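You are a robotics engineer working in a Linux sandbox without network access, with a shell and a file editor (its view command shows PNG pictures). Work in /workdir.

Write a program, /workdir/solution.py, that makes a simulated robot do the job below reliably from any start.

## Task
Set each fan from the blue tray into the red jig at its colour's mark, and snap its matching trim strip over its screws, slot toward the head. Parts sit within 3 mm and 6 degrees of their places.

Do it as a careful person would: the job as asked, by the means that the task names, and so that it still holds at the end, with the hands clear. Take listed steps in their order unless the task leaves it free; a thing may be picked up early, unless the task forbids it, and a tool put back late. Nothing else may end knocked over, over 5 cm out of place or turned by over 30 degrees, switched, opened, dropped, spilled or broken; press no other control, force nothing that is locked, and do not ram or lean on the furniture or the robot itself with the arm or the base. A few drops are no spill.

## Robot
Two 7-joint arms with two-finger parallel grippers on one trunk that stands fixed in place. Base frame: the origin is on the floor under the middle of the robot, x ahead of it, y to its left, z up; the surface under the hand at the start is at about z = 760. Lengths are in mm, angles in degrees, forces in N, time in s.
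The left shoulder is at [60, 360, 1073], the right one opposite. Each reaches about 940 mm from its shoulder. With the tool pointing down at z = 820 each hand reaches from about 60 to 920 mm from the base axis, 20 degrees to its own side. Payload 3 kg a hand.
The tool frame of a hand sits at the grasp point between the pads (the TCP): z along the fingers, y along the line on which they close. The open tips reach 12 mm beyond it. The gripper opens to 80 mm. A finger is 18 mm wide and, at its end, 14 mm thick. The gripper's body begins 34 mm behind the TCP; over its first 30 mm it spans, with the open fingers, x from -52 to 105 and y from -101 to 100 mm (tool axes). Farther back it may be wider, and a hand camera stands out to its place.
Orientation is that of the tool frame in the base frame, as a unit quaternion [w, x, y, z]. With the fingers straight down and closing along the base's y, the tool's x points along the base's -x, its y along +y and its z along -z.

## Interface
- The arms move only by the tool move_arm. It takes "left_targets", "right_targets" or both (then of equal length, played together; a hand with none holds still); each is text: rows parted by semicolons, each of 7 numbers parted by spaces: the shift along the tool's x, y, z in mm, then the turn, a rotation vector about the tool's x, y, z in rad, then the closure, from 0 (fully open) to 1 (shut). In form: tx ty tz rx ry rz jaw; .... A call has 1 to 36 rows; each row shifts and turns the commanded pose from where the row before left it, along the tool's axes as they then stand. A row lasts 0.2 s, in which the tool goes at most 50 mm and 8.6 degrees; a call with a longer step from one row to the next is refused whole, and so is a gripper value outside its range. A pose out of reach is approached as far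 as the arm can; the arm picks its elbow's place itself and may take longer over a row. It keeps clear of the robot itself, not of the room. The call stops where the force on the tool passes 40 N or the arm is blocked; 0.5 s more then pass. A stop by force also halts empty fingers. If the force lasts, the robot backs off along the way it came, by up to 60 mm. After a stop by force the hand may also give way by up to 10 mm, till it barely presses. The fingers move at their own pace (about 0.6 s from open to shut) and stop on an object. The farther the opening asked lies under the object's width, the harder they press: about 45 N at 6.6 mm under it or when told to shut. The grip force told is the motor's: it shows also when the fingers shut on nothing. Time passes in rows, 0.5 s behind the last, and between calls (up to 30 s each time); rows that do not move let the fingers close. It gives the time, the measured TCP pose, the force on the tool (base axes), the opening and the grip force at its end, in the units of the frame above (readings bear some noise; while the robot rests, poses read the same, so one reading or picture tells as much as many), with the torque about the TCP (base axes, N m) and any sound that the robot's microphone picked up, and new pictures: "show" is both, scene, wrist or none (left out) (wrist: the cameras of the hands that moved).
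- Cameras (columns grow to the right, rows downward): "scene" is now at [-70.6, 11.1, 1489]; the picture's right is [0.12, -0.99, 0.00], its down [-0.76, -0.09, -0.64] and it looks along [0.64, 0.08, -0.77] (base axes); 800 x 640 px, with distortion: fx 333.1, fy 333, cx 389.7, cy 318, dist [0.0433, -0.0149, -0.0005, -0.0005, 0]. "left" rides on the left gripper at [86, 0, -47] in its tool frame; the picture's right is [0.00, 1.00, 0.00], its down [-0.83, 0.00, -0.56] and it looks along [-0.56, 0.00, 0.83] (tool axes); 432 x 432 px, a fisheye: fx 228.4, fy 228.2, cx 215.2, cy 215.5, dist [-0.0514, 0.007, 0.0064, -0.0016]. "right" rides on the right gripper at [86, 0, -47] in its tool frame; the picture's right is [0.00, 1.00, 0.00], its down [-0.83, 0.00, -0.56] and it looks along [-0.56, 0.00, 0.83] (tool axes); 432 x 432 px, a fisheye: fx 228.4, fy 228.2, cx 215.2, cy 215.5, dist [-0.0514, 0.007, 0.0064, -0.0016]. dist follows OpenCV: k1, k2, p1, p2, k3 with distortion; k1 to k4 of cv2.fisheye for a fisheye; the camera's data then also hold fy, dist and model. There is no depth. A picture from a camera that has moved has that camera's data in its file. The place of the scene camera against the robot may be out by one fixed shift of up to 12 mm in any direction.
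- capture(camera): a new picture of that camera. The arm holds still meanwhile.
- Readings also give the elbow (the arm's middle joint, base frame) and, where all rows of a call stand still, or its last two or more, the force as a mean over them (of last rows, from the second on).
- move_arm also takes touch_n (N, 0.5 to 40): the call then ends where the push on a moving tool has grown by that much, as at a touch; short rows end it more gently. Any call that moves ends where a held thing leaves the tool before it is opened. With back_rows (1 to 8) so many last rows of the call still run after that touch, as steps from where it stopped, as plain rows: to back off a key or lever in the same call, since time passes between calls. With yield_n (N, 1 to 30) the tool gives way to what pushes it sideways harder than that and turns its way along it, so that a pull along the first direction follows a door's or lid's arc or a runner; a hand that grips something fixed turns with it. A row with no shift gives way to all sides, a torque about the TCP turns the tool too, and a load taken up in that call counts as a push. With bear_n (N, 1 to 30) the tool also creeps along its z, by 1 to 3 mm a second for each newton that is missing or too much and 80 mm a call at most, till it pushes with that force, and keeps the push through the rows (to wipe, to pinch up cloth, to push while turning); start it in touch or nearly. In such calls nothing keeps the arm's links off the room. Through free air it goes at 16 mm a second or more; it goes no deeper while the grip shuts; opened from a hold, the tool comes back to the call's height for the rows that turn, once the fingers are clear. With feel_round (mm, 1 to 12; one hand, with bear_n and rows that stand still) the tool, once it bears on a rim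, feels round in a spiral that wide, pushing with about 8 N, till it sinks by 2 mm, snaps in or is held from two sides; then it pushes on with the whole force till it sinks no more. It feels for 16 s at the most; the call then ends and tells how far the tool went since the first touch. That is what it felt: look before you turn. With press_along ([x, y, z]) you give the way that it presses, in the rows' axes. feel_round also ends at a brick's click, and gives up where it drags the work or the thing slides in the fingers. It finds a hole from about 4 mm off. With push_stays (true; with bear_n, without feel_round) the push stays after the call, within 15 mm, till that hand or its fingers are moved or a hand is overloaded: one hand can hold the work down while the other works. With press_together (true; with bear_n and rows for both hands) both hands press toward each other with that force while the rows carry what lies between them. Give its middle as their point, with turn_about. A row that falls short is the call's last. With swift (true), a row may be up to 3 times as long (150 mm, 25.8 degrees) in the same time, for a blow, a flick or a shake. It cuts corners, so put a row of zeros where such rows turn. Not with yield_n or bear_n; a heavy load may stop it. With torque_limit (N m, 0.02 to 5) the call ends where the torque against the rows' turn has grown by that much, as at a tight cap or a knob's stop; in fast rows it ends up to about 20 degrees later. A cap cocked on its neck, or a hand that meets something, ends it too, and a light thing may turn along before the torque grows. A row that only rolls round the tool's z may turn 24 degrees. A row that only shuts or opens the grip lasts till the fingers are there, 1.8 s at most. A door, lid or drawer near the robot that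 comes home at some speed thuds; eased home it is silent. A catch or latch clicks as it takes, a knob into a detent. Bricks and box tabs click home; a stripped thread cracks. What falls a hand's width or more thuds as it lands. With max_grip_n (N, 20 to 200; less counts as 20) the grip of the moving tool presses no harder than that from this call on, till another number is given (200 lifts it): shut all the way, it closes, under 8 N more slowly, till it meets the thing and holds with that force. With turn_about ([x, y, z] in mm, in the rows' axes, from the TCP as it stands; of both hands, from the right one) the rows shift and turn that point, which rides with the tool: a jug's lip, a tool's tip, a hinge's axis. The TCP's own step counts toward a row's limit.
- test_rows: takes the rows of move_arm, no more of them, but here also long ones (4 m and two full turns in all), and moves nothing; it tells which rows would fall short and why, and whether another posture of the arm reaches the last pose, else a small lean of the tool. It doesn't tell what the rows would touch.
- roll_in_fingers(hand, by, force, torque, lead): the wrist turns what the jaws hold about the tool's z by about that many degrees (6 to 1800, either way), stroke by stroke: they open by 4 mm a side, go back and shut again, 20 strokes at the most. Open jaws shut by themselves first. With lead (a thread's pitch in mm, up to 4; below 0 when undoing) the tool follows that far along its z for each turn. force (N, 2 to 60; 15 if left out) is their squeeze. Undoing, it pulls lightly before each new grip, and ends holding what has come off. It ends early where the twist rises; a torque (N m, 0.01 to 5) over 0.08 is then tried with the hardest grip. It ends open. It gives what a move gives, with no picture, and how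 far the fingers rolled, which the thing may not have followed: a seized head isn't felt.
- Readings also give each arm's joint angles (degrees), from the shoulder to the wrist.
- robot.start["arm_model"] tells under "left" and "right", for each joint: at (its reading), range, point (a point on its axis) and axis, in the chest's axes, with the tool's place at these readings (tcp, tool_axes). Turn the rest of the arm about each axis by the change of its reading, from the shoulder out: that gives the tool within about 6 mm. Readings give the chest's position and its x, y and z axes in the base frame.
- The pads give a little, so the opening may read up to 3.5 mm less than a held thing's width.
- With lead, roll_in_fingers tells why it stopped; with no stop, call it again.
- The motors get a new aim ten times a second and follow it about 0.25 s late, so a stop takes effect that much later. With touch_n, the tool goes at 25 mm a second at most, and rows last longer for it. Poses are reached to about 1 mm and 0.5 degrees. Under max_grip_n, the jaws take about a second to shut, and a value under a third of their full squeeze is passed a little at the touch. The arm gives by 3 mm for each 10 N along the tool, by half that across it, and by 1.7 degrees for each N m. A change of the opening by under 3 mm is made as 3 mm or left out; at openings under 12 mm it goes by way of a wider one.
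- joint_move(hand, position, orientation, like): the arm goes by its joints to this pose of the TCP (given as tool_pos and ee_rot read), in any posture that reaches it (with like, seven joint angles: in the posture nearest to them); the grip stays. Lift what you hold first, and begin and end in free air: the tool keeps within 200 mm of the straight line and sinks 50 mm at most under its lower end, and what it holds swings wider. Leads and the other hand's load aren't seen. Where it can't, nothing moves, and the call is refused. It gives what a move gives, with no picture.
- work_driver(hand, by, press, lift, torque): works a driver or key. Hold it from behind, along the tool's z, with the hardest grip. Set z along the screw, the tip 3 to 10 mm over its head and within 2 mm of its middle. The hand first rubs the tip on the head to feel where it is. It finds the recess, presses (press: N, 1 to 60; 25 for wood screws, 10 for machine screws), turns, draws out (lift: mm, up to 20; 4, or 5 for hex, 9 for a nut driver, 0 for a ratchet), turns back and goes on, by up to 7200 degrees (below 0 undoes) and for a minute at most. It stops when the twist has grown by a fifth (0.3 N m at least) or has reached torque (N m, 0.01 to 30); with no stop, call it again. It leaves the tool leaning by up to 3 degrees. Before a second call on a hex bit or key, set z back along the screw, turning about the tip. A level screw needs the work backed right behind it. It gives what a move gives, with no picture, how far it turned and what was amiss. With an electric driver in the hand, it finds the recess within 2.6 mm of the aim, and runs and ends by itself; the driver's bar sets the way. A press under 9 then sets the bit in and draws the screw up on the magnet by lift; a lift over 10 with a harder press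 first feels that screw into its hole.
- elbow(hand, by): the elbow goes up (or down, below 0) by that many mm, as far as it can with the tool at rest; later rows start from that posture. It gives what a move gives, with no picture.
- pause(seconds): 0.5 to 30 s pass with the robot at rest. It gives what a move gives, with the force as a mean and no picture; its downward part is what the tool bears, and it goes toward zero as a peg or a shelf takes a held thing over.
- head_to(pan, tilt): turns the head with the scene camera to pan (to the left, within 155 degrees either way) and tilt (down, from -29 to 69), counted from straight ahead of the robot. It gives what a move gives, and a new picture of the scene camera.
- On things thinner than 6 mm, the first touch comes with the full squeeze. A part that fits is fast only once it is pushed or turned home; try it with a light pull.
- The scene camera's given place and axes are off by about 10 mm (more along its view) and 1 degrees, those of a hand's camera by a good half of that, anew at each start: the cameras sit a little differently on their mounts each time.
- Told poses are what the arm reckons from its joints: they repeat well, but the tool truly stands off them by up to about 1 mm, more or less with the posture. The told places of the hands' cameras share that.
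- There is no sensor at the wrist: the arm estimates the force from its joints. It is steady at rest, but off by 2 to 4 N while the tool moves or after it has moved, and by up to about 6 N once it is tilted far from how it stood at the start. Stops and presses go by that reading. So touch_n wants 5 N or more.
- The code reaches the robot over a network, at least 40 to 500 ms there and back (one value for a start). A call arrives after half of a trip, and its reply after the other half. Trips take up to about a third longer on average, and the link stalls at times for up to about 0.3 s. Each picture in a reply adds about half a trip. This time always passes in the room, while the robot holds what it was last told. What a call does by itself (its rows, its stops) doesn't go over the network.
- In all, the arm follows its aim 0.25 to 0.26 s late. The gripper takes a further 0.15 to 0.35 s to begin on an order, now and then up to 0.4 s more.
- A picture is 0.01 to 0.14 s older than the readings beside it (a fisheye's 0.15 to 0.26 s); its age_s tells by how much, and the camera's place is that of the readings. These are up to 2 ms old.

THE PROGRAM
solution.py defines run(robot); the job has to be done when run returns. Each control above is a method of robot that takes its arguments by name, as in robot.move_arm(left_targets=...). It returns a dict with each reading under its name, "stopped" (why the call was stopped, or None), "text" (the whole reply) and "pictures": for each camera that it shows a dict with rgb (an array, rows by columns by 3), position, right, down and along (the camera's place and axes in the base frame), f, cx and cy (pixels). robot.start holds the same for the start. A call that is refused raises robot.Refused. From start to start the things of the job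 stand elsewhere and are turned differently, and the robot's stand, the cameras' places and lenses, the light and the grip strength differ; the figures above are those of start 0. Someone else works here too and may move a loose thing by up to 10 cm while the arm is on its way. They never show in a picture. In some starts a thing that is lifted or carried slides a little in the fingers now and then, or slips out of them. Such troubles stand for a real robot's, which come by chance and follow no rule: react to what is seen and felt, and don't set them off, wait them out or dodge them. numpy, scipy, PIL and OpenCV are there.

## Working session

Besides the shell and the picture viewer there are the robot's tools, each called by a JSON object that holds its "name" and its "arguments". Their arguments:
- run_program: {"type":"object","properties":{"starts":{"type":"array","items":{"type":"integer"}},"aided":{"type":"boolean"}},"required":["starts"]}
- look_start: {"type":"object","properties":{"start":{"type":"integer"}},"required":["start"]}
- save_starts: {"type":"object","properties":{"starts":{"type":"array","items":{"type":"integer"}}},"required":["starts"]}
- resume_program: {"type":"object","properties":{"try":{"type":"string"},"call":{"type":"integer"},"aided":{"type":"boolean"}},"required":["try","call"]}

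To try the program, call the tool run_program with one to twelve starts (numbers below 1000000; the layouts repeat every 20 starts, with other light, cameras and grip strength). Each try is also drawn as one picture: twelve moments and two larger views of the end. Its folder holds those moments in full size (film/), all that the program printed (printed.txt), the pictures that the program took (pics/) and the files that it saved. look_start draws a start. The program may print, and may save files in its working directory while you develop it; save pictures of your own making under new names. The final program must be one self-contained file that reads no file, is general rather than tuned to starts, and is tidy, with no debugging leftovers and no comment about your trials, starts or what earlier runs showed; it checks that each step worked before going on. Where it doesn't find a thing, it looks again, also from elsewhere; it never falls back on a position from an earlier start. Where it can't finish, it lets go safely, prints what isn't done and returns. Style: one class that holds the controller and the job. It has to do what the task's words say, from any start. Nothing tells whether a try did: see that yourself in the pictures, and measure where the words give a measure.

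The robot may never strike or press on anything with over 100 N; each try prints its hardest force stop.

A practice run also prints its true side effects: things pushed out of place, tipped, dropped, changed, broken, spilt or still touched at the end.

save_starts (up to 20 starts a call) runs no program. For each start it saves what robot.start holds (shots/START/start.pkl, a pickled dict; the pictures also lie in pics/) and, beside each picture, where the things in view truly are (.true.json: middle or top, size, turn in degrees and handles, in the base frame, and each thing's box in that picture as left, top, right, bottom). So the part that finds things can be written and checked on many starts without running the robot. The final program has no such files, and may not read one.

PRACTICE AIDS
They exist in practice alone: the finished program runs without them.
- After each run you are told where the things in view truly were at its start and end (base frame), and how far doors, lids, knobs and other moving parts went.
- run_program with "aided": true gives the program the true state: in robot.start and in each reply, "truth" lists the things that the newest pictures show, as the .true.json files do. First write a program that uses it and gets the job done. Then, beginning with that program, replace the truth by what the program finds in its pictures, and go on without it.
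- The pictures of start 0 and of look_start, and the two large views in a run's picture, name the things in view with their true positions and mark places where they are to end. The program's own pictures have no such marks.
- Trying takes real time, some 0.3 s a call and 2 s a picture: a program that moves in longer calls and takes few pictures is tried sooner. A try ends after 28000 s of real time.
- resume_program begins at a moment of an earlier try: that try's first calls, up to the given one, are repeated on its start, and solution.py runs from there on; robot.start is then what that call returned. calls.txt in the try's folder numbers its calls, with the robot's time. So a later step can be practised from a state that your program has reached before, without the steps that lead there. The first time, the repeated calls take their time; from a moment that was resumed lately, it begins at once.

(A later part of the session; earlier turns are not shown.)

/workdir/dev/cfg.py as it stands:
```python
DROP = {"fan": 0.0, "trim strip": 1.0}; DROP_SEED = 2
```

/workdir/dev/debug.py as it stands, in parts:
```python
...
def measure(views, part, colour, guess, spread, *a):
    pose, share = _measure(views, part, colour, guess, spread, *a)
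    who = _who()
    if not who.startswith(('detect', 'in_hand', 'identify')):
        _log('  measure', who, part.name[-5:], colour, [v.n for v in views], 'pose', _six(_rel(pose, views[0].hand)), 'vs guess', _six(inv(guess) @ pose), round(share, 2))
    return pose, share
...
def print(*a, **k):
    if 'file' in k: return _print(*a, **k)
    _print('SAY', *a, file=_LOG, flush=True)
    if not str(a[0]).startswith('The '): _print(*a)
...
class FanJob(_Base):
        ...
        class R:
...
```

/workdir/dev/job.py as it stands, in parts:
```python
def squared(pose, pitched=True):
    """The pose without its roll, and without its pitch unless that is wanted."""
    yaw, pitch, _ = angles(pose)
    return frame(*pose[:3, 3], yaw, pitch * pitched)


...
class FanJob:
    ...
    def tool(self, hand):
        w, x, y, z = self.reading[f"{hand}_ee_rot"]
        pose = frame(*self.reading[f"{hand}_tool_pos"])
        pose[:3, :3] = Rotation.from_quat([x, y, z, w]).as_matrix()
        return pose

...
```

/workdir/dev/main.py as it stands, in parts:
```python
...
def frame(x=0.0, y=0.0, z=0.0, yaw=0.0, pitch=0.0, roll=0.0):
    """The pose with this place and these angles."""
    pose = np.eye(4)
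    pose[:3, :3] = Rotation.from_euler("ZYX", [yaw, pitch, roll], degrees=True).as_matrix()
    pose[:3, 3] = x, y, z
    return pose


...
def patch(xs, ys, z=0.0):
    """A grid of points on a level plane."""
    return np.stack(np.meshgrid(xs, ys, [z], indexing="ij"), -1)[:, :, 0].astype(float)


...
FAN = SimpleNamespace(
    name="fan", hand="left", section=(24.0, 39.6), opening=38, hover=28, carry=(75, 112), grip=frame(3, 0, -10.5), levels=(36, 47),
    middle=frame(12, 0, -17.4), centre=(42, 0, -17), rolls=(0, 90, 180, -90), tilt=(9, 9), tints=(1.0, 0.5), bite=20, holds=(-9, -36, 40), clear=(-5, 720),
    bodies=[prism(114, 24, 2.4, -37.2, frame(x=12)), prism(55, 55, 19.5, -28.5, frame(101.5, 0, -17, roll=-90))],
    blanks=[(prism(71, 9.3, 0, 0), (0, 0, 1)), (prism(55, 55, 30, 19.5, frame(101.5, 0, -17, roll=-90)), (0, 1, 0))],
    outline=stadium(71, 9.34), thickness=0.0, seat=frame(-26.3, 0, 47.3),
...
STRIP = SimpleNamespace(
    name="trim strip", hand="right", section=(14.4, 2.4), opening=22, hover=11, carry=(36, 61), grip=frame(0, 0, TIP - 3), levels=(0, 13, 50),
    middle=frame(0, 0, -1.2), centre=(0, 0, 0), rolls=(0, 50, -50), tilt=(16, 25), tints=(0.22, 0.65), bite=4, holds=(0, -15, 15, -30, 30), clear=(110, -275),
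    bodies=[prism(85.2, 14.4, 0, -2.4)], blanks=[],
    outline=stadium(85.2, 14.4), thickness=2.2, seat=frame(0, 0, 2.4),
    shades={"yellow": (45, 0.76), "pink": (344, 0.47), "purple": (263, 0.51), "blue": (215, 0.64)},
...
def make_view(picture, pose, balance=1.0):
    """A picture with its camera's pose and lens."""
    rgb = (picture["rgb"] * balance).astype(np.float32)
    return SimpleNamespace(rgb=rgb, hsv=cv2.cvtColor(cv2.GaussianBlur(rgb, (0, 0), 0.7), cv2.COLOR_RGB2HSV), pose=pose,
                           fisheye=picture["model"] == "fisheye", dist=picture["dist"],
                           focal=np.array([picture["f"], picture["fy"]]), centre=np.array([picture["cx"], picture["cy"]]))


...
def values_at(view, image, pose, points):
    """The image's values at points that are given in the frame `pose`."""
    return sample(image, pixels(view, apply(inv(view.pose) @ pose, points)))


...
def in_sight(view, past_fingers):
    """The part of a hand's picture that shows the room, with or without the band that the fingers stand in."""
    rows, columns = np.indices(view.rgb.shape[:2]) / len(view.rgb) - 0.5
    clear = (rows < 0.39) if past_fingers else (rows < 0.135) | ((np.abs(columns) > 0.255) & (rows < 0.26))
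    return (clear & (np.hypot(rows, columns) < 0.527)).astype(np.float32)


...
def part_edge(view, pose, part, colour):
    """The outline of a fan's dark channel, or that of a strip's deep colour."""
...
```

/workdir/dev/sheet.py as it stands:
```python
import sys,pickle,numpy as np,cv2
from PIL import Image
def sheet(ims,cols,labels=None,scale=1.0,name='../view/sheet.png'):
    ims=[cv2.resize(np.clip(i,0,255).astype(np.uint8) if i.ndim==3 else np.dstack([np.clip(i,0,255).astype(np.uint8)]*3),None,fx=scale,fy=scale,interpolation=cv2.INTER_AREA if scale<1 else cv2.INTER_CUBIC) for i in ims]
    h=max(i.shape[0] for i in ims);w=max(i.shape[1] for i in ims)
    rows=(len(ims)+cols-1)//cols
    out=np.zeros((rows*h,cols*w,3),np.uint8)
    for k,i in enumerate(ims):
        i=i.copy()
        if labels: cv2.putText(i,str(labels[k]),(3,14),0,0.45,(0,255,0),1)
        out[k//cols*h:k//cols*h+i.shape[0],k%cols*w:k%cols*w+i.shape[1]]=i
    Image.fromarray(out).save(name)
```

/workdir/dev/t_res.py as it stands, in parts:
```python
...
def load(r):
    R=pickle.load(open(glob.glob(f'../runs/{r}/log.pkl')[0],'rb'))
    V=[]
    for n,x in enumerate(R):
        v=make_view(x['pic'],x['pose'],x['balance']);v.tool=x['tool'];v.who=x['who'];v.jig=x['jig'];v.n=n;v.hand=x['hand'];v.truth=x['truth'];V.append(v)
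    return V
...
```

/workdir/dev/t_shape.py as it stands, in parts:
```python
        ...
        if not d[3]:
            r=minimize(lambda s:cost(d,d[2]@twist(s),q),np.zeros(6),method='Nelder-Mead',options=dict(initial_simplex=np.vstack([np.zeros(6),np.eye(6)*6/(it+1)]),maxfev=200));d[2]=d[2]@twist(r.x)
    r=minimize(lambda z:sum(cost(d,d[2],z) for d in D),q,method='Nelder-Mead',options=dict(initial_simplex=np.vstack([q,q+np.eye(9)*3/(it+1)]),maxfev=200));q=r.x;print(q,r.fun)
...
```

View /workdir/view/sheet.png

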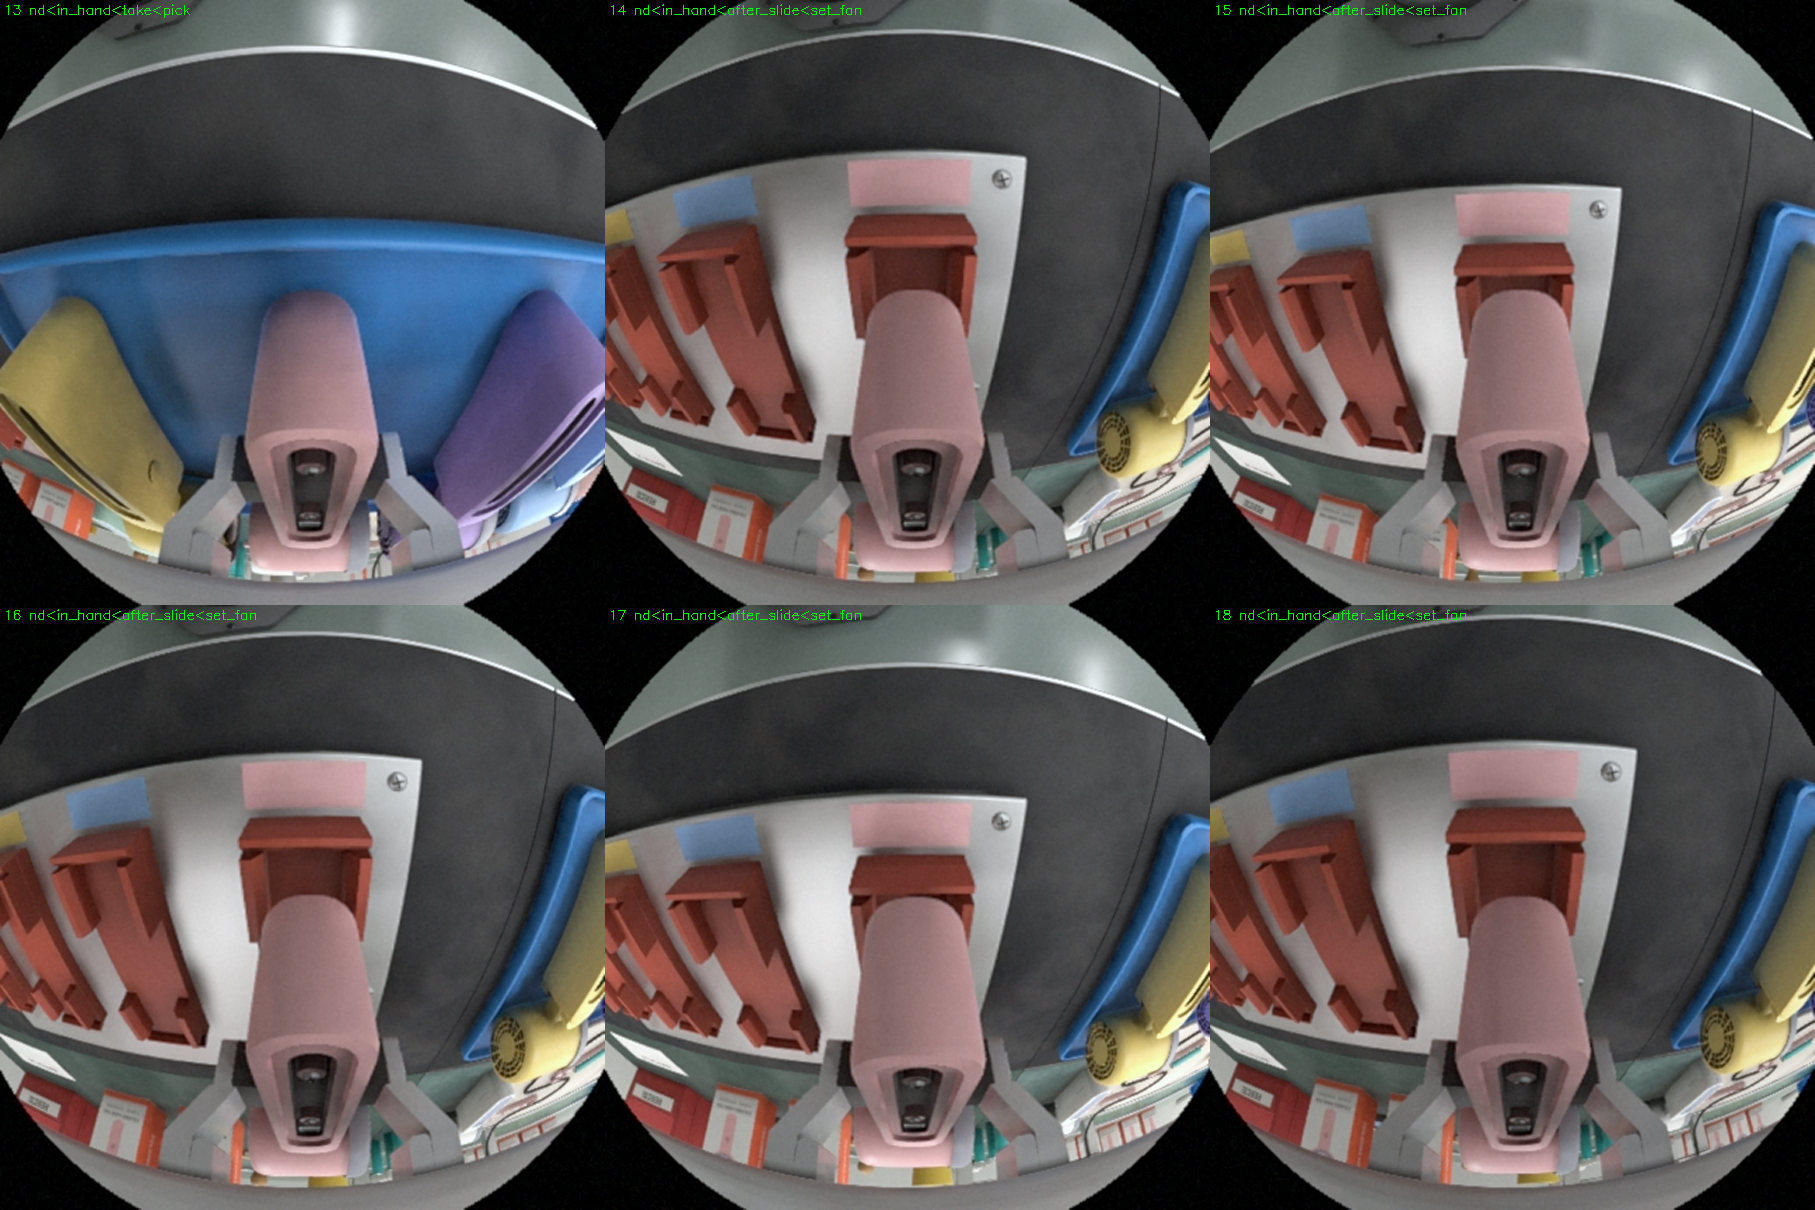

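```bash
cd /workdir/runs; python - <<'E'
import glob,re
import numpy as np
n={'fan':0,'strip':0}
for f in sorted(glob.glob('*/log.txt')):
    L=open(f).read().split('\n')
    for i,l in enumerate(L):
        m=re.match(r'  held (\S+) (\w+) (\w+) vs guess \[(.*)\]',l)
        if m:
            v=np.array(m[4].split(),float); n[m[2]]+=1
            if np.abs(v[:3]).max()>1.5 or np.abs(v[3:]).max()>2:
                print(f[:-8],L[i-1].split()[2],m[1][:14],m[2],m[3],v)
print(n)
E
cat /workdir/dev/t_loc.py | head -40
```

```text
012_start40 29 bring<bring<fi strip pink [-0.75 -0.31 -2.09 -0.2   4.74  0.21]
012_start43 139 bring<bring<se fan purple [ 1.243e+01  1.000e-02 -1.920e+00  8.000e-02  3.000e+00  6.000e-02]
012_start43 154 bring<bring<fi strip purple [-1.98 -0.1   1.58 -0.1   0.61 -0.08]
012_start44 42 take<bring<bri strip blue [-1.8   0.67 -1.9  -1.37  5.86  0.12]
013_start46 102 take<bring<bri fan blue [-0.74  0.44  3.14 -0.01  0.29  0.08]
013_start47 13 take<bring<bri fan pink [11.55 -0.34 -1.53 -0.09  4.53 -0.  ]
013_start48 62 take<bring<bri fan blue [-0.68  0.33  2.49  0.07 -4.06  0.  ]
013_start48 108 bring<bring<fi strip purple [-2.78  0.07  2.9   0.08  2.61 -0.04]
013_start48 114 take<bring<bri strip purple [ 2.1   0.89 -2.36  0.42 -1.12  0.04]
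013_start48 115 bring<bring<fi strip purple [-2.   -0.08  2.08 -0.01  0.86 -0.09]
013_start49 71 bring<bring<fi strip yellow [-0.92  0.01 -2.77 -0.07  5.57  0.05]
013_start50 123 take<bring<bri strip yellow [-1.35  0.71  1.72 -0.    0.36 -0.05]
013_start50 134 take<bring<bri fan purple [ 1.9   0.74 -1.16 -0.29 -0.34  0.21]
013_start51 52 take<bring<bri fan blue [-0.48  0.78  4.71  0.02 -7.49 -0.16]
013_start51 53 bring<bring<se fan blue [13.43 -0.38 -2.71 -0.53  4.06 -0.12]
013_start51 76 take<bring<bri fan blue [-0.04  0.41  0.87  0.26 -2.44 -0.15]
013_start51 186 bring<bring<se fan purple [ 1.59 -0.42 -3.5  -0.27  4.39 -0.1 ]
013_start51 192 take<bring<bri fan purple [ 6.84 -0.29 -3.4   0.07 -3.89  0.17]
013_start51 193 bring<bring<se fan purple [ 1.87 -0.14 -1.21 -0.09 -0.45  0.1 ]
015_start52 146 take<pick<fit_ strip blue [-1.62  0.23  2.33 -0.39  0.16 -0.14]
015_start52 147 after_slide<fi strip blue [ 3.5   0.02 -2.57 -0.04 -1.19 -0.15]
015_start52 221 take<pick strip purple [ 1.54 -0.16  0.88 -0.13  0.27 -0.06]
016_start46 105 after_slide<se fan blue [ -2.22   0.17  -9.17   0.24 -19.14  -0.09]
016_start46 106 after_slide<se fan blue [-2.050e+00  1.200e-01 -9.360e+00  4.000e-02 -1.907e+01  1.000e-02]
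016_start46 107 after_slide<se fan blue [ -2.32   0.09  -9.09  -0.04 -18.88   0.02]
016_start46 108 after_slide<se fan blue [ -2.4    0.08  -9.    -0.04 -18.67   0.02]
016_start46 109 after_slide<se fan blue [-2.050e+00  1.000e-01 -9.350e+00  6.000e-02 -1.898e+01 -1.000e-02]
016_start46 122 after_slide<se fan blue [ -1.08   0.23  -8.15   0.32 -20.26  -0.04]
016_start46 123 after_slide<se fan blue [ -1.82   0.15  -6.86   0.34 -21.44  -0.1 ]
016_start46 124 after_slide<se fan blue [ -1.33   0.14  -7.89   0.27 -19.76  -0.08]
016_start46 125 after_slide<se fan blue [ -1.32   0.14  -8.08   0.29 -19.08  -0.09]
016_start46 126 after_slide<se fan blue [  0.63   0.16  -6.48   0.44 -19.27  -0.07]
016_start46 139 after_slide<se fan blue [ -1.58   0.19  -6.72   0.07 -19.46  -0.02]
016_start46 140 after_slide<se fan blue [ -1.25   0.17  -6.98   0.05 -19.79  -0.03]
016_start46 141 after_slide<se fan blue [ -1.25   0.16  -7.01   0.05 -19.63  -0.05]
016_start46 142 after_slide<se fan blue [ -1.27   0.16  -6.95   0.08 -19.79  -0.05]
016_start46 143 after_slide<se fan blue [ -1.31   0.16  -6.93   0.07 -19.7   -0.03]
016_start46 156 after_slide<se fan blue [ -0.84   0.17 -10.8   -0.04 -23.28  -0.  ]
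016_start46 157 after_slide<se fan blue [ -0.31   0.2  -11.31   0.17 -23.79  -0.04]
016_start46 158 after_slide<se fan blue [ -0.37   0.19 -11.19   0.2  -23.89  -0.04]
016_start46 159 after_slide<se fan blue [ -0.38   0.19 -11.18   0.17 -23.73  -0.04]
016_start46 160 after_slide<se fan blue [ -0.37   0.2  -11.25   0.22 -23.54  -0.04]
016_start46 173 after_slide<se fan blue [ -1.48   0.15  -6.84   0.38 -20.39  -0.07]
016_start46 174 after_slide<se fan blue [ -1.16   0.14  -7.11   0.49 -20.62  -0.15]
016_start46 175 after_slide<se fan blue [ -1.07   0.14  -7.24   0.54 -20.52  -0.17]
016_start46 176 after_slide<se fan blue [ -1.15   0.14  -7.14   0.56 -20.54  -0.14]
016_start46 177 after_slide<se fan blue [ -1.05   0.14  -7.24   0.55 -20.58  -0.14]
016_start46 190 after_slide<se fan blue [ -2.14   0.14  -6.24   0.59 -21.48  -0.17]
016_start46 191 after_slide<se fan blue [ -1.6    0.11  -7.34   0.45 -19.68  -0.11]
016_start46 192 after_slide<se fan blue [ -1.56   0.11  -7.33   0.46 -19.91  -0.1 ]
016_start46 193 after_slide<se fan blue [ -1.87   0.11  -6.49   0.5  -21.64  -0.16]
016_start46 194 after_slide<se fan blue [  0.71   0.13  -6.03   0.52 -19.53  -0.09]
016_start46 207 after_slide<se fan blue [ -1.23   0.21 -10.16   0.21 -23.04  -0.05]
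016_start46 208 after_slide<se fan blue [-1.150e+00  1.200e-01 -1.027e+01  1.500e-01 -2.295e+01  2.000e-02]
016_start46 209 after_slide<se fan blue [ -0.93   0.15 -10.49   0.23 -23.19  -0.03]
016_start46 210 after_slide<se fan blue [ -1.23   0.1  -10.17   0.14 -22.96   0.  ]
016_start46 211 after_slide<se fan blue [ -1.17   0.1  -10.24   0.14 -23.01  -0.  ]
016_start46 290 after_slide<se fan yellow [ 2.64  0.04  6.56 -0.36  3.52 -0.06]
016_start52 71 after_slide<fi strip blue [ 1.68 -0.1  -1.06  0.04 -0.3   0.07]
016_start52 86 take<pick<fit_ strip yellow [ 1.46  0.19 -1.51  0.2  -0.95 -0.11]
016_start52 87 after_slide<fi strip yellow [-1.66 -0.1   1.2   0.12  0.87  0.04]
017_start54 40 take<pick<fit_ strip pink [-2.3   0.35  2.54 -0.11 -0.08  0.04]
017_start54 57 after_slide<fi strip blue [ 2.05  0.01 -4.32 -0.15 -1.81  0.06]
017_start54 88 take<pick<fit_ strip blue [-1.5   0.24  2.15 -0.04  0.49 -0.08]
017_start54 89 after_slide<fi strip blue [ 4.14  0.14 -4.3  -0.2  -3.03  0.01]
017_start54 100 take<pick<fit_ strip blue [ 1.93  0.48 -1.28  0.03 -1.14  0.08]
017_start54 101 after_slide<fi strip blue [ 2.1   0.01 -2.67  0.22 -2.3   0.17]
017_start54 133 after_slide<se fan purple [-5.67  0.21  1.27  0.15 -1.   -0.04]
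017_start54 134 after_slide<se fan purple [16.96 -0.22 -2.35 -0.71  5.34 -0.19]
017_start54 135 after_slide<se fan purple [ 0.94  0.08 -0.04  0.02  2.15 -0.1 ]
017_start54 175 after_slide<fi strip purple [ 1.51  0.03 -2.41 -0.12 -0.86  0.01]
017_start55 58 take<pick<fit_ strip blue [ 1.77  0.43 -0.66 -0.37 -0.54 -0.  ]
017_start55 59 after_slide<fi strip blue [ 1.26  0.1  -1.77  0.23 -1.28 -0.11]
017_start55 91 after_slide<se fan purple [ 7.53  0.3  -3.71 -0.33 -2.68  0.13]
017_start56 14 after_slide<se fan pink [ 8.89 -0.22 -3.46  0.43 -1.98 -0.26]
017_start56 16 after_slide<se fan pink [13.88  0.1  -1.65  0.04  3.06  0.07]
017_start56 17 after_slide<se fan pink [ 0.66  0.06  0.35 -0.17  3.86 -0.  ]
017_start56 83 take<pick<fit_ strip pink [-2.08 -0.2   2.01  0.02  0.83  0.08]
017_start56 99 after_slide<se fan blue [ 1.551e+01  5.000e-02 -1.710e+00 -1.000e-02  3.730e+00 -9.000e-02]
017_start56 100 after_slide<se fan blue [ 0.09  0.07  0.23 -0.23  2.17 -0.01]
017_start56 109 after_slide<fi strip blue [ 3.32 -0.01 -4.    0.02 -1.47  0.  ]
017_start56 189 take<pick<fit_ strip yellow [-1.5   0.44  2.83 -0.14  0.55 -0.11]
017_start56 219 after_slide<se fan purple [16.37  0.18 -1.69  0.06  4.75 -0.08]
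017_start56 220 after_slide<se fan purple [0.97 0.05 0.29 0.08 5.3  0.06]
017_start57 82 after_slide<fi strip blue [ 2.25 -0.26 -2.36  0.1  -1.21  0.05]
017_start57 92 after_slide<fi strip blue [ 1.93 -0.2  -2.23  0.14 -1.62 -0.02]
017_start58 31 take<pick<fit_ strip pink [-0.79  0.62 -0.4   0.26  5.04 -0.03]
017_start58 57 after_slide<fi strip blue [ 2.5  -0.02 -2.77 -0.01 -1.83  0.  ]
017_start58 147 after_slide<fi strip purple [ 1.56  0.06 -1.52  0.02 -0.84 -0.07]
017_start58 156 take<pick<fit_ strip purple [-1.09  0.73  1.89 -0.14 -0.58  0.23]
017_start58 157 after_slide<fi strip purple [ 1.41  0.08 -1.63 -0.04 -0.65  0.19]
{'fan': 260, 'strip': 165}
from t_res import *
import time
def views(r,idx):
    R=pickle.load(open(f'../runs/{r}/log.pkl','rb'));out=[]
    for i in idx:
        x=R[i];v=make_view(x['pic'],x['pose'],x['balance']);v.jig=x['jig'];v.tool=x['tool'];out.append(v)
    return out
def paint(v,pose,part,k=1.5,size=130):
    U=[pixels(v,apply(inv(v.pose)@pose,P)) for P in part.bodies+[b[0] for b in part.blanks]]
    c=np.clip(np.vstack(U).mean(0).astype(int),size,432-size)
    im=cv2.resize(np.clip(v.rgb,0,255).astype(np.uint8)[c[1]-size:c[1]+size,c[0]-size*2//3:c[0]+size*2//3],None,fx=k,fy=k)
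    for n,u in enumerate(U): cv2.polylines(im,[cv2.convexHull(((u-c+[size*2//3,size]+.5)*k-.5).round().astype(np.int32))],True,(0,255,0) if n<len(part.bodies) else (255,0,0))
    return im
if __name__=='__main__':
    ims=[]
    for r,idx,c,ctr in [('012_start41',(14,16,17),'pink',(0,186)),('012_start41',(82,83,84),'yellow',(0,35)),('012_start43',(14,16,17),'pink',(0,235)),('012_start45',(67,68,69),'blue',(0,157)),('012_start45',(200,201,202),'purple',(0,154)),('012_start43',(82,85,87),'yellow',(0,-38)),('012_start40',(63,64,65),'purple',(0,-42)),('011_start26',(10,11),'pink',(0,290))]:
        V=views(r,idx);J=V[0].jig;t=time.time()
        p,s=locate(V,FAN,c,apply(J,(*ctr,30)),130,J[2,3]+np.array([10,80]))
        print(r,c,[(inv(J)@v.tool)[:3,3].round().tolist() for v in V],six(inv(J)@p),round(s,2),round(time.time()-t,1))
        ims+=[paint(v,p,FAN) for v in V[:2]]
    sheet(ims,8,scale=0.92)
```

```bash
cd /workdir/dev; cat t_res.py | head -12; cat > t_slide.py <<'E'
from t_res import *
import re,glob,time
from scipy.optimize import minimize
def pairs():
    for d in sorted(glob.glob('../runs/01[2-9]*')+glob.glob('../runs/0[2-9]*')):
        try: L=open(d+'/log.txt').read().split('\n');R=pickle.load(open(d+'/log.pkl','rb'))
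        except Exception: continue
        last=None;ref=None
        for i,l in enumerate(L):
            m=re.match(r'  measure approach\S* (\w+) (\w+) \[(\d+), (\d+)\] pose \[(.*?)\]',l) or re.match(r'  measure \S* (\w+) (\w+) \[(\d+), (\d+)\] pose \[(.*?)\]',l)
            if m: last=np.array(m[5].split(),float)
            m=re.match(r'  held (\S+) (\w+) (\w+) vs guess \[(.*)\]',l)
            if m:
                n=int(L[i-1].split()[2]);x=R[n];v=make_view(x['pic'],x['pose'],x['balance']);v.tool=x['tool'];v.n=n
                d6=np.array(m[4].split(),float)
                if m[1].startswith('take'):
                    held=inv(x['tool'])@squared(x['jig']@frame(*last))@frame(y=d6[1],yaw=d6[3]);ref=v
                else: yield d[8:],FAN if m[2]=='fan' else STRIP,m[3],held,ref,v,d6
def slide(before,after,part,colour,held):
    points=patch(np.arange(-48,48.1),np.arange(-10,10.1))
    images=[cv2.GaussianBlur(part_edge(v,v.tool@held,part,colour).image,(0,0),1) for v in (before,after)]
    seen=values_at(before,in_sight(before,True),before.tool@held,points)>0.99
    def texture(view,image,pose):
        t=values_at(view,image,view.tool@pose,points)[seen]
        return (t-t.mean())/(t.std()+1e-6)
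    ref=texture(before,images[0],held)
    def cost(x): return 1-np.mean(ref*texture(after,images[1],held@frame(x[0],0,x[1],0,x[2])))+2e-4*(x@x)
    starts=sorted([np.array([a,z,p],float) for a in range(-10,11,2) for z in (-8,-4,0,4) for p in range(-20,21,4)],key=cost)
    r=min((minimize(cost,s,method='Nelder-Mead',options=dict(initial_simplex=s+np.eye(4,3),xatol=0.05,fatol=1e-4)) for s in starts[:3]),key=lambda r:r.fun)
    return r.x,r.fun,cost(np.zeros(3))
if __name__=='__main__':
    S={'fan':[],'trim strip':[]}
    for r,part,c,held,a,b,d6 in pairs():
        t=time.time();x,f,f0=slide(a,b,part,c,held)
        S[part.name].append([*x,f,f0])
        if (np.abs(x).max()>1.2 or f0>0.12) and not (r=='016_start46' and 106<b.n<212): print(r,part.name[-5:],c,a.n,b.n,x.round(1),round(f,3),round(f0,3),'old',d6[[0,2,4]].round(1))
    for k,v in S.items(): print(k,len(v),np.percentile(np.abs(v),[50,80],axis=0).round(3))
    print(time.time()-t)
E
python t_slide.py
```

```text
import pickle,glob,sys
from main import *
from sheet import sheet
np.set_printoptions(precision=2,suppress=True,linewidth=200)
def load(r):
    R=pickle.load(open(glob.glob(f'../runs/{r}/log.pkl')[0],'rb'))
    V=[]
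    for n,x in enumerate(R):
        v=make_view(x['pic'],x['pose'],x['balance']);v.tool=x['tool'];v.who=x['who'];v.jig=x['jig'];v.n=n;v.hand=x['hand'];v.truth=x['truth'];V.append(v)
    return V
def six(p): return np.r_[p[:3,3],angles(p)]
def over(v,pose,part,colour,box=None,k=4):Traceback (most recent call last):
  File "/workdir/dev/t_slide.py", line 33, in <module>
    for r,part,c,held,a,b,d6 in pairs():
                                ~~~~~^^
  File "/workdir/dev/t_slide.py", line 17, in pairs
    held=inv(x['tool'])@squared(x['jig']@frame(*last))@frame(y=d6[1],yaw=d6[3]);ref=v
                        ^^^^^^^
NameError: name 'squared' is not defined
```

```bash
cd /workdir/dev; sed -i '1a exec(open("job.py").read())' t_slide.py; python t_slide.py
```

```text
012_start40 strip pink 28 29 [ 3.5 -2.  -1.6] 0.223 0.242 old [-0.8 -2.1  4.7]
012_start40 fan yellow 48 49 [-1.2  0.5  0.3] 0.024 0.026 old [ 0.3 -0.1 -0.1]
012_start42 fan yellow 75 76 [-1.3  0.6  0.4] 0.027 0.029 old [ 0.2 -0.1  0. ]
012_start42 fan yellow 82 83 [-1.3  0.6  0.5] 0.025 0.027 old [-0.  0.  0.]
012_start42 fan yellow 96 97 [-1.3  0.5  0.5] 0.027 0.029 old [ 0.1 -0.1  0.1]
012_start43 fan blue 66 67 [-2.2 -1.5  5. ] 0.136 0.159 old [-0.1  0.1  0.1]
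012_start43 fan purple 145 146 [-0.1 -2.8  4.2] 0.121 0.135 old [-0.1  0.1  0.1]
012_start44 fan pink 13 14 [-1.5  0.9  0.4] 0.023 0.026 old [-0.  0.  0.]
012_start44 fan purple 151 152 [-1.7  0.4  0.2] 0.116 0.127 old [ 0.6 -0.3 -0. ]
013_start46 fan yellow 128 129 [-1.6  0.9  0.6] 0.042 0.049 old [ 0.  -0.   0.1]
013_start46 fan yellow 142 143 [-1.2  0.6  0.5] 0.04 0.045 old [-0.2  0.1  0.2]
013_start46 strip purple 172 173 [-2.2  1.9  1.5] 0.104 0.11 old [-0.4  0.   0.4]
013_start47 fan pink 29 30 [-5.1 -3.6 13.2] 0.165 0.268 old [ 0.1 -0.1  0.5]
013_start47 strip yellow 182 183 [-2.2 -0.9  6.4] 0.168 0.177 old [-0.7  0.7  0.6]
013_start47 fan purple 229 230 [ 2.9 -4.  -9.3] 0.095 0.155 old [ 0.2 -0.2  0.6]
013_start48 fan blue 62 63 [-0.4 -1.7  3. ] 0.067 0.069 old [ 1.2 -0.7 -0.3]
013_start48 strip blue 71 72 [-2.4  3.1  2.4] 0.165 0.181 old [-0.8  1.2  1.4]
013_start48 fan yellow 82 83 [-3.5 -3.3  8.9] 0.157 0.265 old [-0.2  0.1  0.2]
013_start48 strip yellow 91 92 [-2.3  2.8  2.2] 0.166 0.179 old [-0.3  0.4  0.7]
013_start48 fan purple 98 99 [-1.2 -4.6  8. ] 0.169 0.207 old [ 0.1 -0.   0.1]
013_start48 strip purple 107 108 [-1.9  2.7  1.8] 0.16 0.177 old [-2.8  2.9  2.6]
013_start49 fan pink 13 14 [-1.5  0.4  0.2] 0.078 0.085 old [ 0.9 -0.4 -0.1]
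013_start49 fan blue 41 42 [-2.2 -3.7  7.7] 0.117 0.19 old [0. 0. 0.]
013_start49 strip blue 50 51 [-1.8  1.6  1.2] 0.099 0.102 old [-0.6  0.2  0.5]
013_start49 fan yellow 61 62 [-2.2  0.6  0.5] 0.09 0.1 old [ 0.5 -0.2 -0.1]
013_start49 strip yellow 70 71 [-4.9  1.5  7.1] 0.104 0.145 old [-0.9 -2.8  5.6]
013_start49 fan purple 81 82 [-2.3 -3.7  7.1] 0.11 0.172 old [ 0.3 -0.1 -0. ]
013_start49 strip purple 90 91 [-2.2  1.9  1.6] 0.104 0.109 old [-0.3 -0.1  0.1]
013_start50 fan pink 17 18 [-1.7  0.9  0.6] 0.049 0.055 old [ 0.3 -0.2  0.1]
013_start50 fan blue 49 50 [-4.1 -5.1 12.7] 0.159 0.296 old [ 0.  -0.   0.4]
013_start50 fan yellow 110 111 [-3.2 -1.4  6.2] 0.122 0.196 old [ 0.8 -0.4 -0.1]
013_start50 strip yellow 123 124 [-0.2  7.4 -9.2] 0.388 0.473 old [ 1.5 -1.3 -0.3]
013_start50 fan purple 134 135 [-1.8 -4.5  9.3] 0.123 0.221 old [-0.4  0.2  0.6]
013_start50 strip purple 147 148 [-0.9  1.3  0.7] 0.149 0.156 old [ 1.2 -1.1 -0.3]
013_start51 fan blue 52 53 [-0.8 -1.9  3.8] 0.06 0.066 old [13.4 -2.7  4.1]
013_start51 strip blue 89 90 [-6.4  5.6  3. ] 0.342 0.381 old [ 0.4 -0.8 -0.1]
013_start51 fan purple 185 186 [-1.4 -4.1  8.1] 0.117 0.186 old [ 1.6 -3.5  4.4]
015_start52 fan blue 113 114 [ 1.8 -1.  -0.8] 0.048 0.056 old [-0.3  0.2  0.2]
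015_start52 strip blue 146 147 [ 2.5 -1.1 -1.6] 0.029 0.045 old [ 3.5 -2.6 -1.2]
015_start52 strip yellow 189 190 [ 1.6 -0.9 -1.8] 0.081 0.096 old [ 0. -0.  0.]
015_start52 strip purple 232 233 [-1.1  1.3  0. ] 0.114 0.126 old [ 0.7 -1.1 -1.1]
016_start46 fan blue 104 105 [ 7.2 -0.9 -3.9] 0.279 0.348 old [ -2.2  -9.2 -19.1]
016_start46 fan blue 104 106 [-2.1 -9.7 -3.2] 0.282 0.395 old [ -2.   -9.4 -19.1]
016_start46 fan yellow 289 290 [-1.1 14.5  3.3] 0.104 0.651 old [2.6 6.6 3.5]
016_start52 strip pink 54 55 [ 0.8 -0.8 -1.9] 0.067 0.085 old [ 0.3 -0.   0.1]
016_start52 fan blue 61 62 [-0.4 -0.2  0.2] 0.149 0.157 old [ 0.1 -0.1  0.2]
016_start52 strip blue 70 71 [ 1.9 -0.9 -0.9] 0.039 0.047 old [ 1.7 -1.1 -0.3]
016_start52 strip purple 134 135 [ 1.9 -1.1 -2.2] 0.08 0.102 old [ 0.9 -0.6 -0.4]
017_start54 strip pink 40 41 [-0.3 -0.7 -0.9] 0.129 0.137 old [ 0.5 -0.7 -0.9]
017_start54 strip blue 56 57 [ 2.2 -3.8 -2.1] 0.114 0.154 old [ 2.  -4.3 -1.8]
017_start54 strip blue 88 89 [ 2.5 -2.2 -2.1] 0.033 0.047 old [ 4.1 -4.3 -3. ]
017_start54 strip blue 100 101 [ 2.9 -2.6 -2.3] 0.384 0.394 old [ 2.1 -2.7 -2.3]
017_start54 fan purple 132 135 [-1.5 -1.7  6.7] 0.089 0.182 old [ 0.9 -0.   2.2]
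017_start54 strip purple 174 175 [ 1.1 -1.7 -1. ] 0.03 0.037 old [ 1.5 -2.4 -0.9]
017_start55 fan pink 13 14 [-1.2  0.5  0.3] 0.038 0.04 old [ 1.  -0.5 -0.2]
017_start55 strip pink 22 23 [-2.4 -0.4 -2.9] 0.31 0.367 old [ 0.2 -0.4 -0.1]
017_start55 strip pink 32 33 [ 0.1 -0.7 -1.6] 0.115 0.131 old [-0.  -0.3 -0. ]
017_start55 strip blue 48 49 [ 2.8 -2.  -2.1] 0.173 0.194 old [ 1.4 -1.1 -0.5]
017_start55 strip blue 58 59 [ 0.4 -7.5 11.1] 0.425 0.488 old [ 1.3 -1.8 -1.3]
017_start55 fan yellow 65 66 [-1.7  0.6  0.5] 0.044 0.051 old [ 0.1 -0.  -0. ]
017_start55 strip yellow 83 84 [-4.3 -6.5 13.9] 0.182 0.21 old [-0.4  0.1  0.2]
017_start55 strip purple 100 101 [ 1.3 -0.9 -1.2] 0.111 0.116 old [-0.1  0.1  0.3]
017_start55 strip purple 110 111 [ 1.6 -1.4 -2.2] 0.176 0.197 old [-0.6 -0.2 -0.6]
017_start56 fan pink 13 14 [-1.4  0.5  0.3] 0.03 0.034 old [ 8.9 -3.5 -2. ]
017_start56 fan pink 13 15 [-1.3  0.5  0.5] 0.027 0.031 old [0.1 0.  0.2]
017_start56 fan pink 13 16 [-1.3  0.4  0.3] 0.03 0.034 old [13.9 -1.6  3.1]
017_start56 fan pink 13 17 [-0.4  0.7  4.1] 0.044 0.241 old [0.7 0.4 3.9]
017_start56 fan pink 13 18 [-1.   0.8  1.6] 0.036 0.07 old [0.5 0.3 1.4]
017_start56 fan pink 30 31 [-1.5  0.4  0.7] 0.043 0.05 old [-0.3  0.1  0.4]
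017_start56 strip pink 39 40 [-0.8 -0.4 -1.6] 0.157 0.175 old [-0.7  1.2  1.5]
017_start56 strip pink 83 84 [-0.9 -0.4 -1.7] 0.144 0.163 old [ 0.  -0.5 -0.8]
017_start56 fan blue 98 100 [-0.1  0.   2. ] 0.105 0.17 old [0.1 0.2 2.2]
017_start56 strip blue 108 109 [ 3.  -3.1 -1.7] 0.082 0.098 old [ 3.3 -4.  -1.5]
017_start56 fan yellow 149 150 [-1.5  0.3  0.9] 0.049 0.06 old [-0.2  0.1  0.7]
017_start56 fan purple 218 220 [-0.  -1.4  8.8] 0.099 0.334 old [1.  0.3 5.3]
017_start56 strip purple 228 229 [ 1.4 -1.  -1.1] 0.061 0.065 old [-0.5  0.4  0.5]
017_start56 strip purple 238 239 [ 1.3 -0.5 -1. ] 0.111 0.122 old [0.  0.3 0.4]
017_start57 fan pink 13 14 [-1.7  0.7  0.8] 0.06 0.076 old [-0.4  0.2  0.2]
017_start57 strip pink 31 32 [-2.1  0.9 -0.6] 0.136 0.152 old [-0.4  0.1 -0.3]
017_start57 strip blue 81 82 [ 2.1 -1.9 -1.8] 0.1 0.108 old [ 2.2 -2.4 -1.2]
017_start57 strip blue 91 92 [ 1.8 -1.5 -1.7] 0.08 0.092 old [ 1.9 -2.2 -1.6]
017_start57 fan yellow 132 133 [-1.5  0.5  0.6] 0.049 0.061 old [-0.2  0.1  0.1]
017_start57 strip purple 185 186 [ 0.8 -0.  -0.5] 0.108 0.12 old [ 0.5 -0.1 -0.3]
017_start58 strip pink 31 32 [ 0.1 -1.4 -1.6] 0.107 0.12 old [-0.5 -0.3 -0.5]
017_start58 fan blue 38 39 [ 1.6 -1.  -0.4] 0.05 0.058 old [ 0.4 -0.3  0.2]
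017_start58 strip blue 56 57 [ 2.2 -2.  -2. ] 0.058 0.072 old [ 2.5 -2.8 -1.8]
017_start58 fan yellow 63 64 [-1.5  0.5  0.4] 0.024 0.032 old [-0.3  0.1  0.2]
017_start58 strip purple 121 122 [ 1.9 -1.9 -2.5] 0.255 0.272 old [ 0.4 -0.4 -0.1]
fan 125 [[1.22 0.57 0.59 0.08 0.09]
 [1.7  8.54 3.95 0.26 0.39]]
trim strip 64 [[1.09 0.94 1.21 0.09 0.1 ]
 [2.22 1.96 2.15 0.16 0.18]]
0.12875890731811523
```

```bash
cd /workdir/dev; cat > t_x.py <<'E'
from t_slide import *
want={('016_start46',105),('016_start46',290),('013_start49',71),('012_start40',29),('013_start51',186),('017_start54',133),('013_start50',124),('017_start55',59)}
ims=[];lab=[]
for r,part,c,held,a,b,d6 in pairs():
    if (r,b.n) in want:
        for v in (a,b):
            ims.append((255*(np.clip(v.rgb,0,255)/255)**0.8)[180:420,136:296]);lab.append(f'{r[-2:]} {v.n}')
sheet(ims,8,lab,1.5)
E
python t_x.py
```

```text
(no output)
```

View /workdir/view/sheet.png

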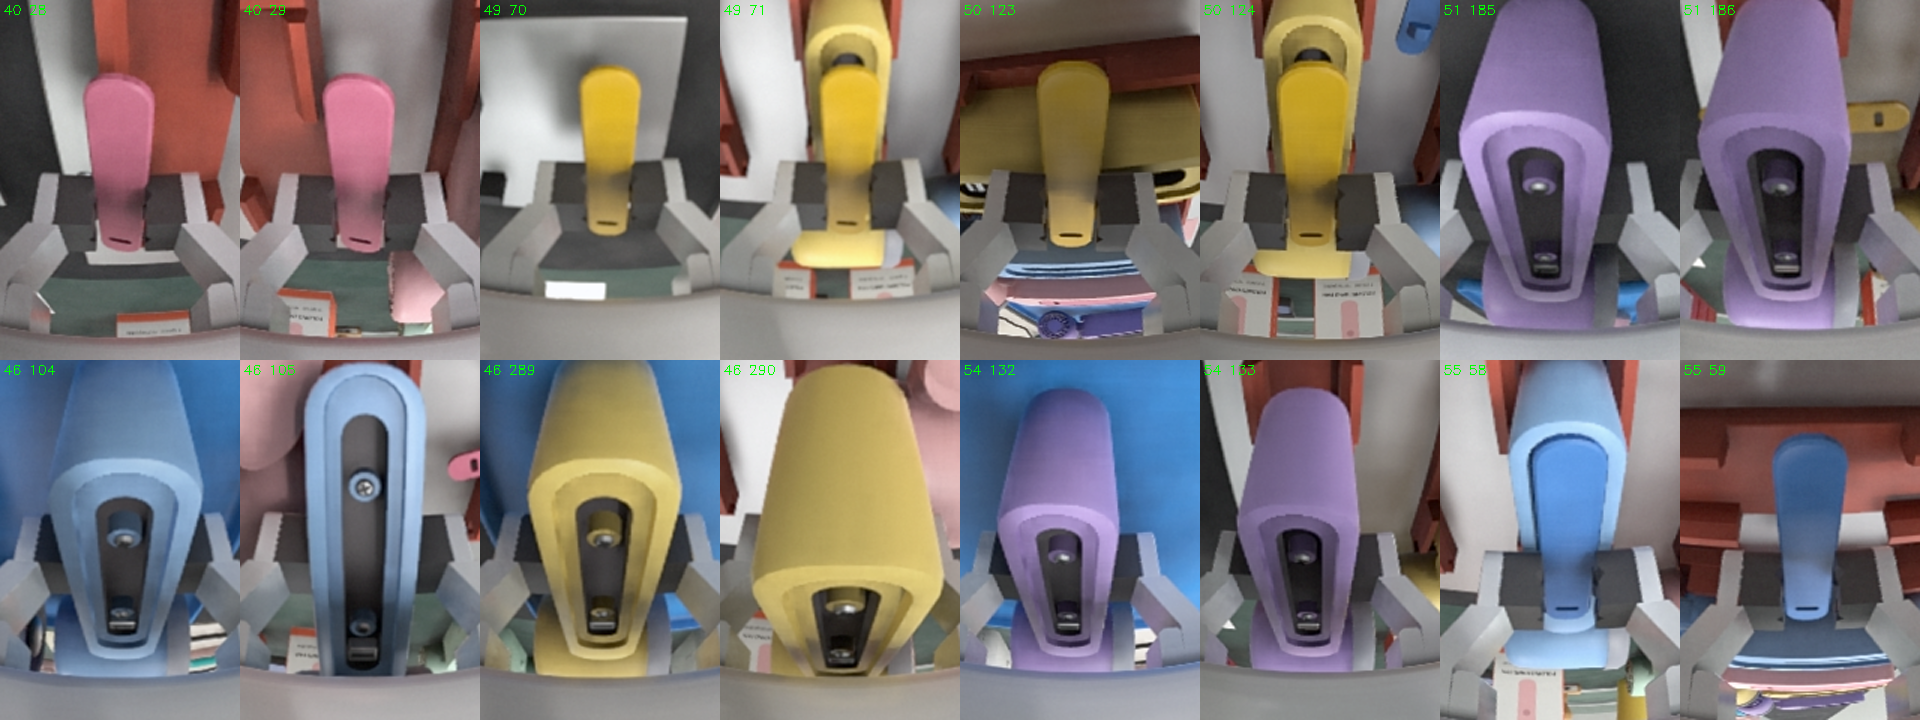

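```bash
cd /workdir/dev; cat > t_y2.py <<'E'
from t_slide import *
rows=[]
for r,part,c,held,a,b,d6 in pairs():
    if r=='016_start46' and 106<b.n<212: continue
    p,s0=measure([a],part,c,a.tool@held,(0.7,1,0.7,0.5,0.7,1),(4,3,2,2))
    shown=inv(a.tool)@p
    q,s1=measure([b],part,c,b.tool@shown,(0.1,)*6,(2,2))
    sims=[measure([b],part,c,b.tool@shown@frame(x,0,z,0,pp),(0.1,)*6,(2,2))[1] for x,z,pp in ((2,0,0),(-2,0,0),(0,2,0),(0,-2,0),(0,0,3),(0,0,-3))]
    rows.append((part.name,r,c,b.n,s0,s1,sims,six(inv(held)@shown),d6))
for name in ('fan','trim strip'):
    R=[x for x in rows if x[0]==name]
    print(name,len(R),'s0',np.percentile([x[4] for x in R],[0,5,20,50]),'s1',np.percentile([x[5] for x in R],[0,5,20,50]),'drop',np.percentile([x[4]-x[5] for x in R],[50,80,95]))
    print(' simulated drop',np.percentile([x[4]-np.array(x[6]) for x in R],[10,50],axis=0))
    print(' shown vs held',np.percentile([np.abs(x[7]) for x in R],[50,95,100],axis=0))
    for x in R:
        if x[4]-x[5]>0.12 or x[4]<0.7: print('  ',x[1:4],round(x[4],2),round(x[5],2),x[7].round(1),x[8][[0,2,4]].round(1))
E
python t_y2.py
```

```text
fan 92 s0 [0.58 0.93 1.   1.  ] s1 [0.04 0.48 0.99 1.  ] drop [0.   0.01 0.44]
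 simulated drop [[0.12 0.15 0.28 0.29 0.26 0.36]
 [0.15 0.18 0.32 0.31 0.29 0.42]]
 shown vs held [[0.18 0.01 0.19 0.01 0.17 0.07]
 [0.55 0.1  0.61 0.12 0.7  0.23]
 [0.61 0.26 0.94 0.91 2.37 0.34]]
   ('013_start46', 'blue', 103) 0.58 0.53 [ 0.1 -0.3 -0.4  0.9  0.5 -0.1] [-0.1  0.   0.1]
   ('013_start48', 'blue', 63) 0.68 0.62 [-0.4  0.1 -0.4  0.3  0.9 -0. ] [ 1.2 -0.7 -0.3]
   ('013_start51', 'blue', 53) 0.69 0.68 [-0.4 -0.1 -0.  -0.1  0.8 -0. ] [13.4 -2.7  4.1]
   ('013_start51', 'purple', 193) 0.67 0.75 [-0.3 -0.1  0.5  0.  -0.5 -0. ] [ 1.9 -1.2 -0.4]
   ('016_start46', 'blue', 105) 1.0 0.21 [-0.2  0.   0.9  0.   0.6  0. ] [ -2.2  -9.2 -19.1]
   ('016_start46', 'blue', 106) 1.0 0.21 [-0.2  0.   0.9  0.   0.6  0. ] [ -2.   -9.4 -19.1]
   ('016_start46', 'yellow', 290) 1.0 0.04 [-0.1 -0.   0.3  0.   0.6  0.1] [2.6 6.6 3.5]
   ('017_start54', 'purple', 135) 1.0 0.67 [ 0.1 -0.   0.2  0.   0.4  0. ] [ 0.9 -0.   2.2]
   ('017_start56', 'pink', 17) 0.97 0.43 [-0.1  0.   0.   0.   0.1  0.1] [0.7 0.4 3.9]
   ('017_start56', 'blue', 100) 1.0 0.64 [-0.1  0.   0.1 -0.   0.2  0.1] [0.1 0.2 2.2]
   ('017_start56', 'purple', 220) 1.0 0.26 [-0.3  0.   0.1  0.   0.3  0.1] [1.  0.3 5.3]
trim strip 64 s0 [0.57 0.74 0.84 0.9 ] s1 [0.5  0.63 0.74 0.82] drop [0.06 0.13 0.25]
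 simulated drop [[0.09 0.15 0.23 0.15 0.22 0.16]
 [0.21 0.24 0.34 0.27 0.34 0.34]]
 shown vs held [[0.34 0.01 0.3  0.01 0.26 0.08]
 [0.81 0.11 1.15 0.06 0.64 0.25]
 [1.01 0.52 1.49 1.22 1.37 0.36]]
   ('013_start47', 'yellow', 183) 0.94 0.81 [-0.  -0.   0.4  0.  -0.3 -0.1] [-0.7  0.7  0.6]
   ('013_start48', 'pink', 52) 0.97 0.82 [-0.3  0.  -0.  -0.  -0.1 -0. ] [ 0.1 -0.   0.5]
   ('013_start48', 'purple', 108) 0.95 0.75 [ 0.4  0.   0.4 -0.   0.2 -0.1] [-2.8  2.9  2.6]
   ('013_start49', 'pink', 23) 1.0 0.85 [ 0.  -0.  -0.   0.  -0.2 -0.2] [-0.7  0.3 -0. ]
   ('013_start49', 'blue', 51) 0.99 0.8 [ 0.4 -0.   0.1  0.  -0.1 -0.1] [-0.6  0.2  0.5]
   ('013_start49', 'yellow', 71) 0.9 0.62 [ 0.1  0.1  0.   0.  -0.3  0.2] [-0.9 -2.8  5.6]
   ('013_start50', 'yellow', 124) 0.93 0.66 [-0.6 -0.   1.   0.   0.  -0.1] [ 1.5 -1.3 -0.3]
   ('013_start50', 'purple', 148) 0.84 0.7 [-0.  -0.   0.7 -0.  -0.3  0.3] [ 1.2 -1.1 -0.3]
   ('013_start51', 'blue', 90) 0.9 0.66 [ 0.  -0.   0.2 -0.  -0.2 -0. ] [ 0.4 -0.8 -0.1]
   ('016_start52', 'yellow', 87) 1.0 0.88 [ 0.4 -0.  -0.6  0.  -0.6 -0.1] [-1.7  1.2  0.9]
   ('017_start54', 'blue', 57) 0.93 0.51 [ 0.  -0.  -0.2  0.  -0.3 -0.1] [ 2.  -4.3 -1.8]
   ('017_start54', 'blue', 101) 0.88 0.72 [ 0.9 -0.  -0.1  0.1 -0.5  0. ] [ 2.1 -2.7 -2.3]
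   ('017_start56', 'pink', 40) 0.97 0.72 [ 0.1 -0.   0.   0.  -0.  -0. ] [-0.7  1.2  1.5]
   ('017_start56', 'yellow', 190) 0.93 0.79 [-0.   0.   1.4  0.   0.  -0.1] [ 0.5 -0.6 -0.4]
   ('017_start57', 'pink', 32) 0.91 0.74 [-0.1 -0.   0.2 -0.  -0.5  0.1] [-0.4  0.1 -0.3]
   ('017_start58', 'pink', 32) 0.57 0.5 [ 0.5 -0.2  1.3 -0.5 -0.4  0. ] [-0.5 -0.3 -0.5]
```

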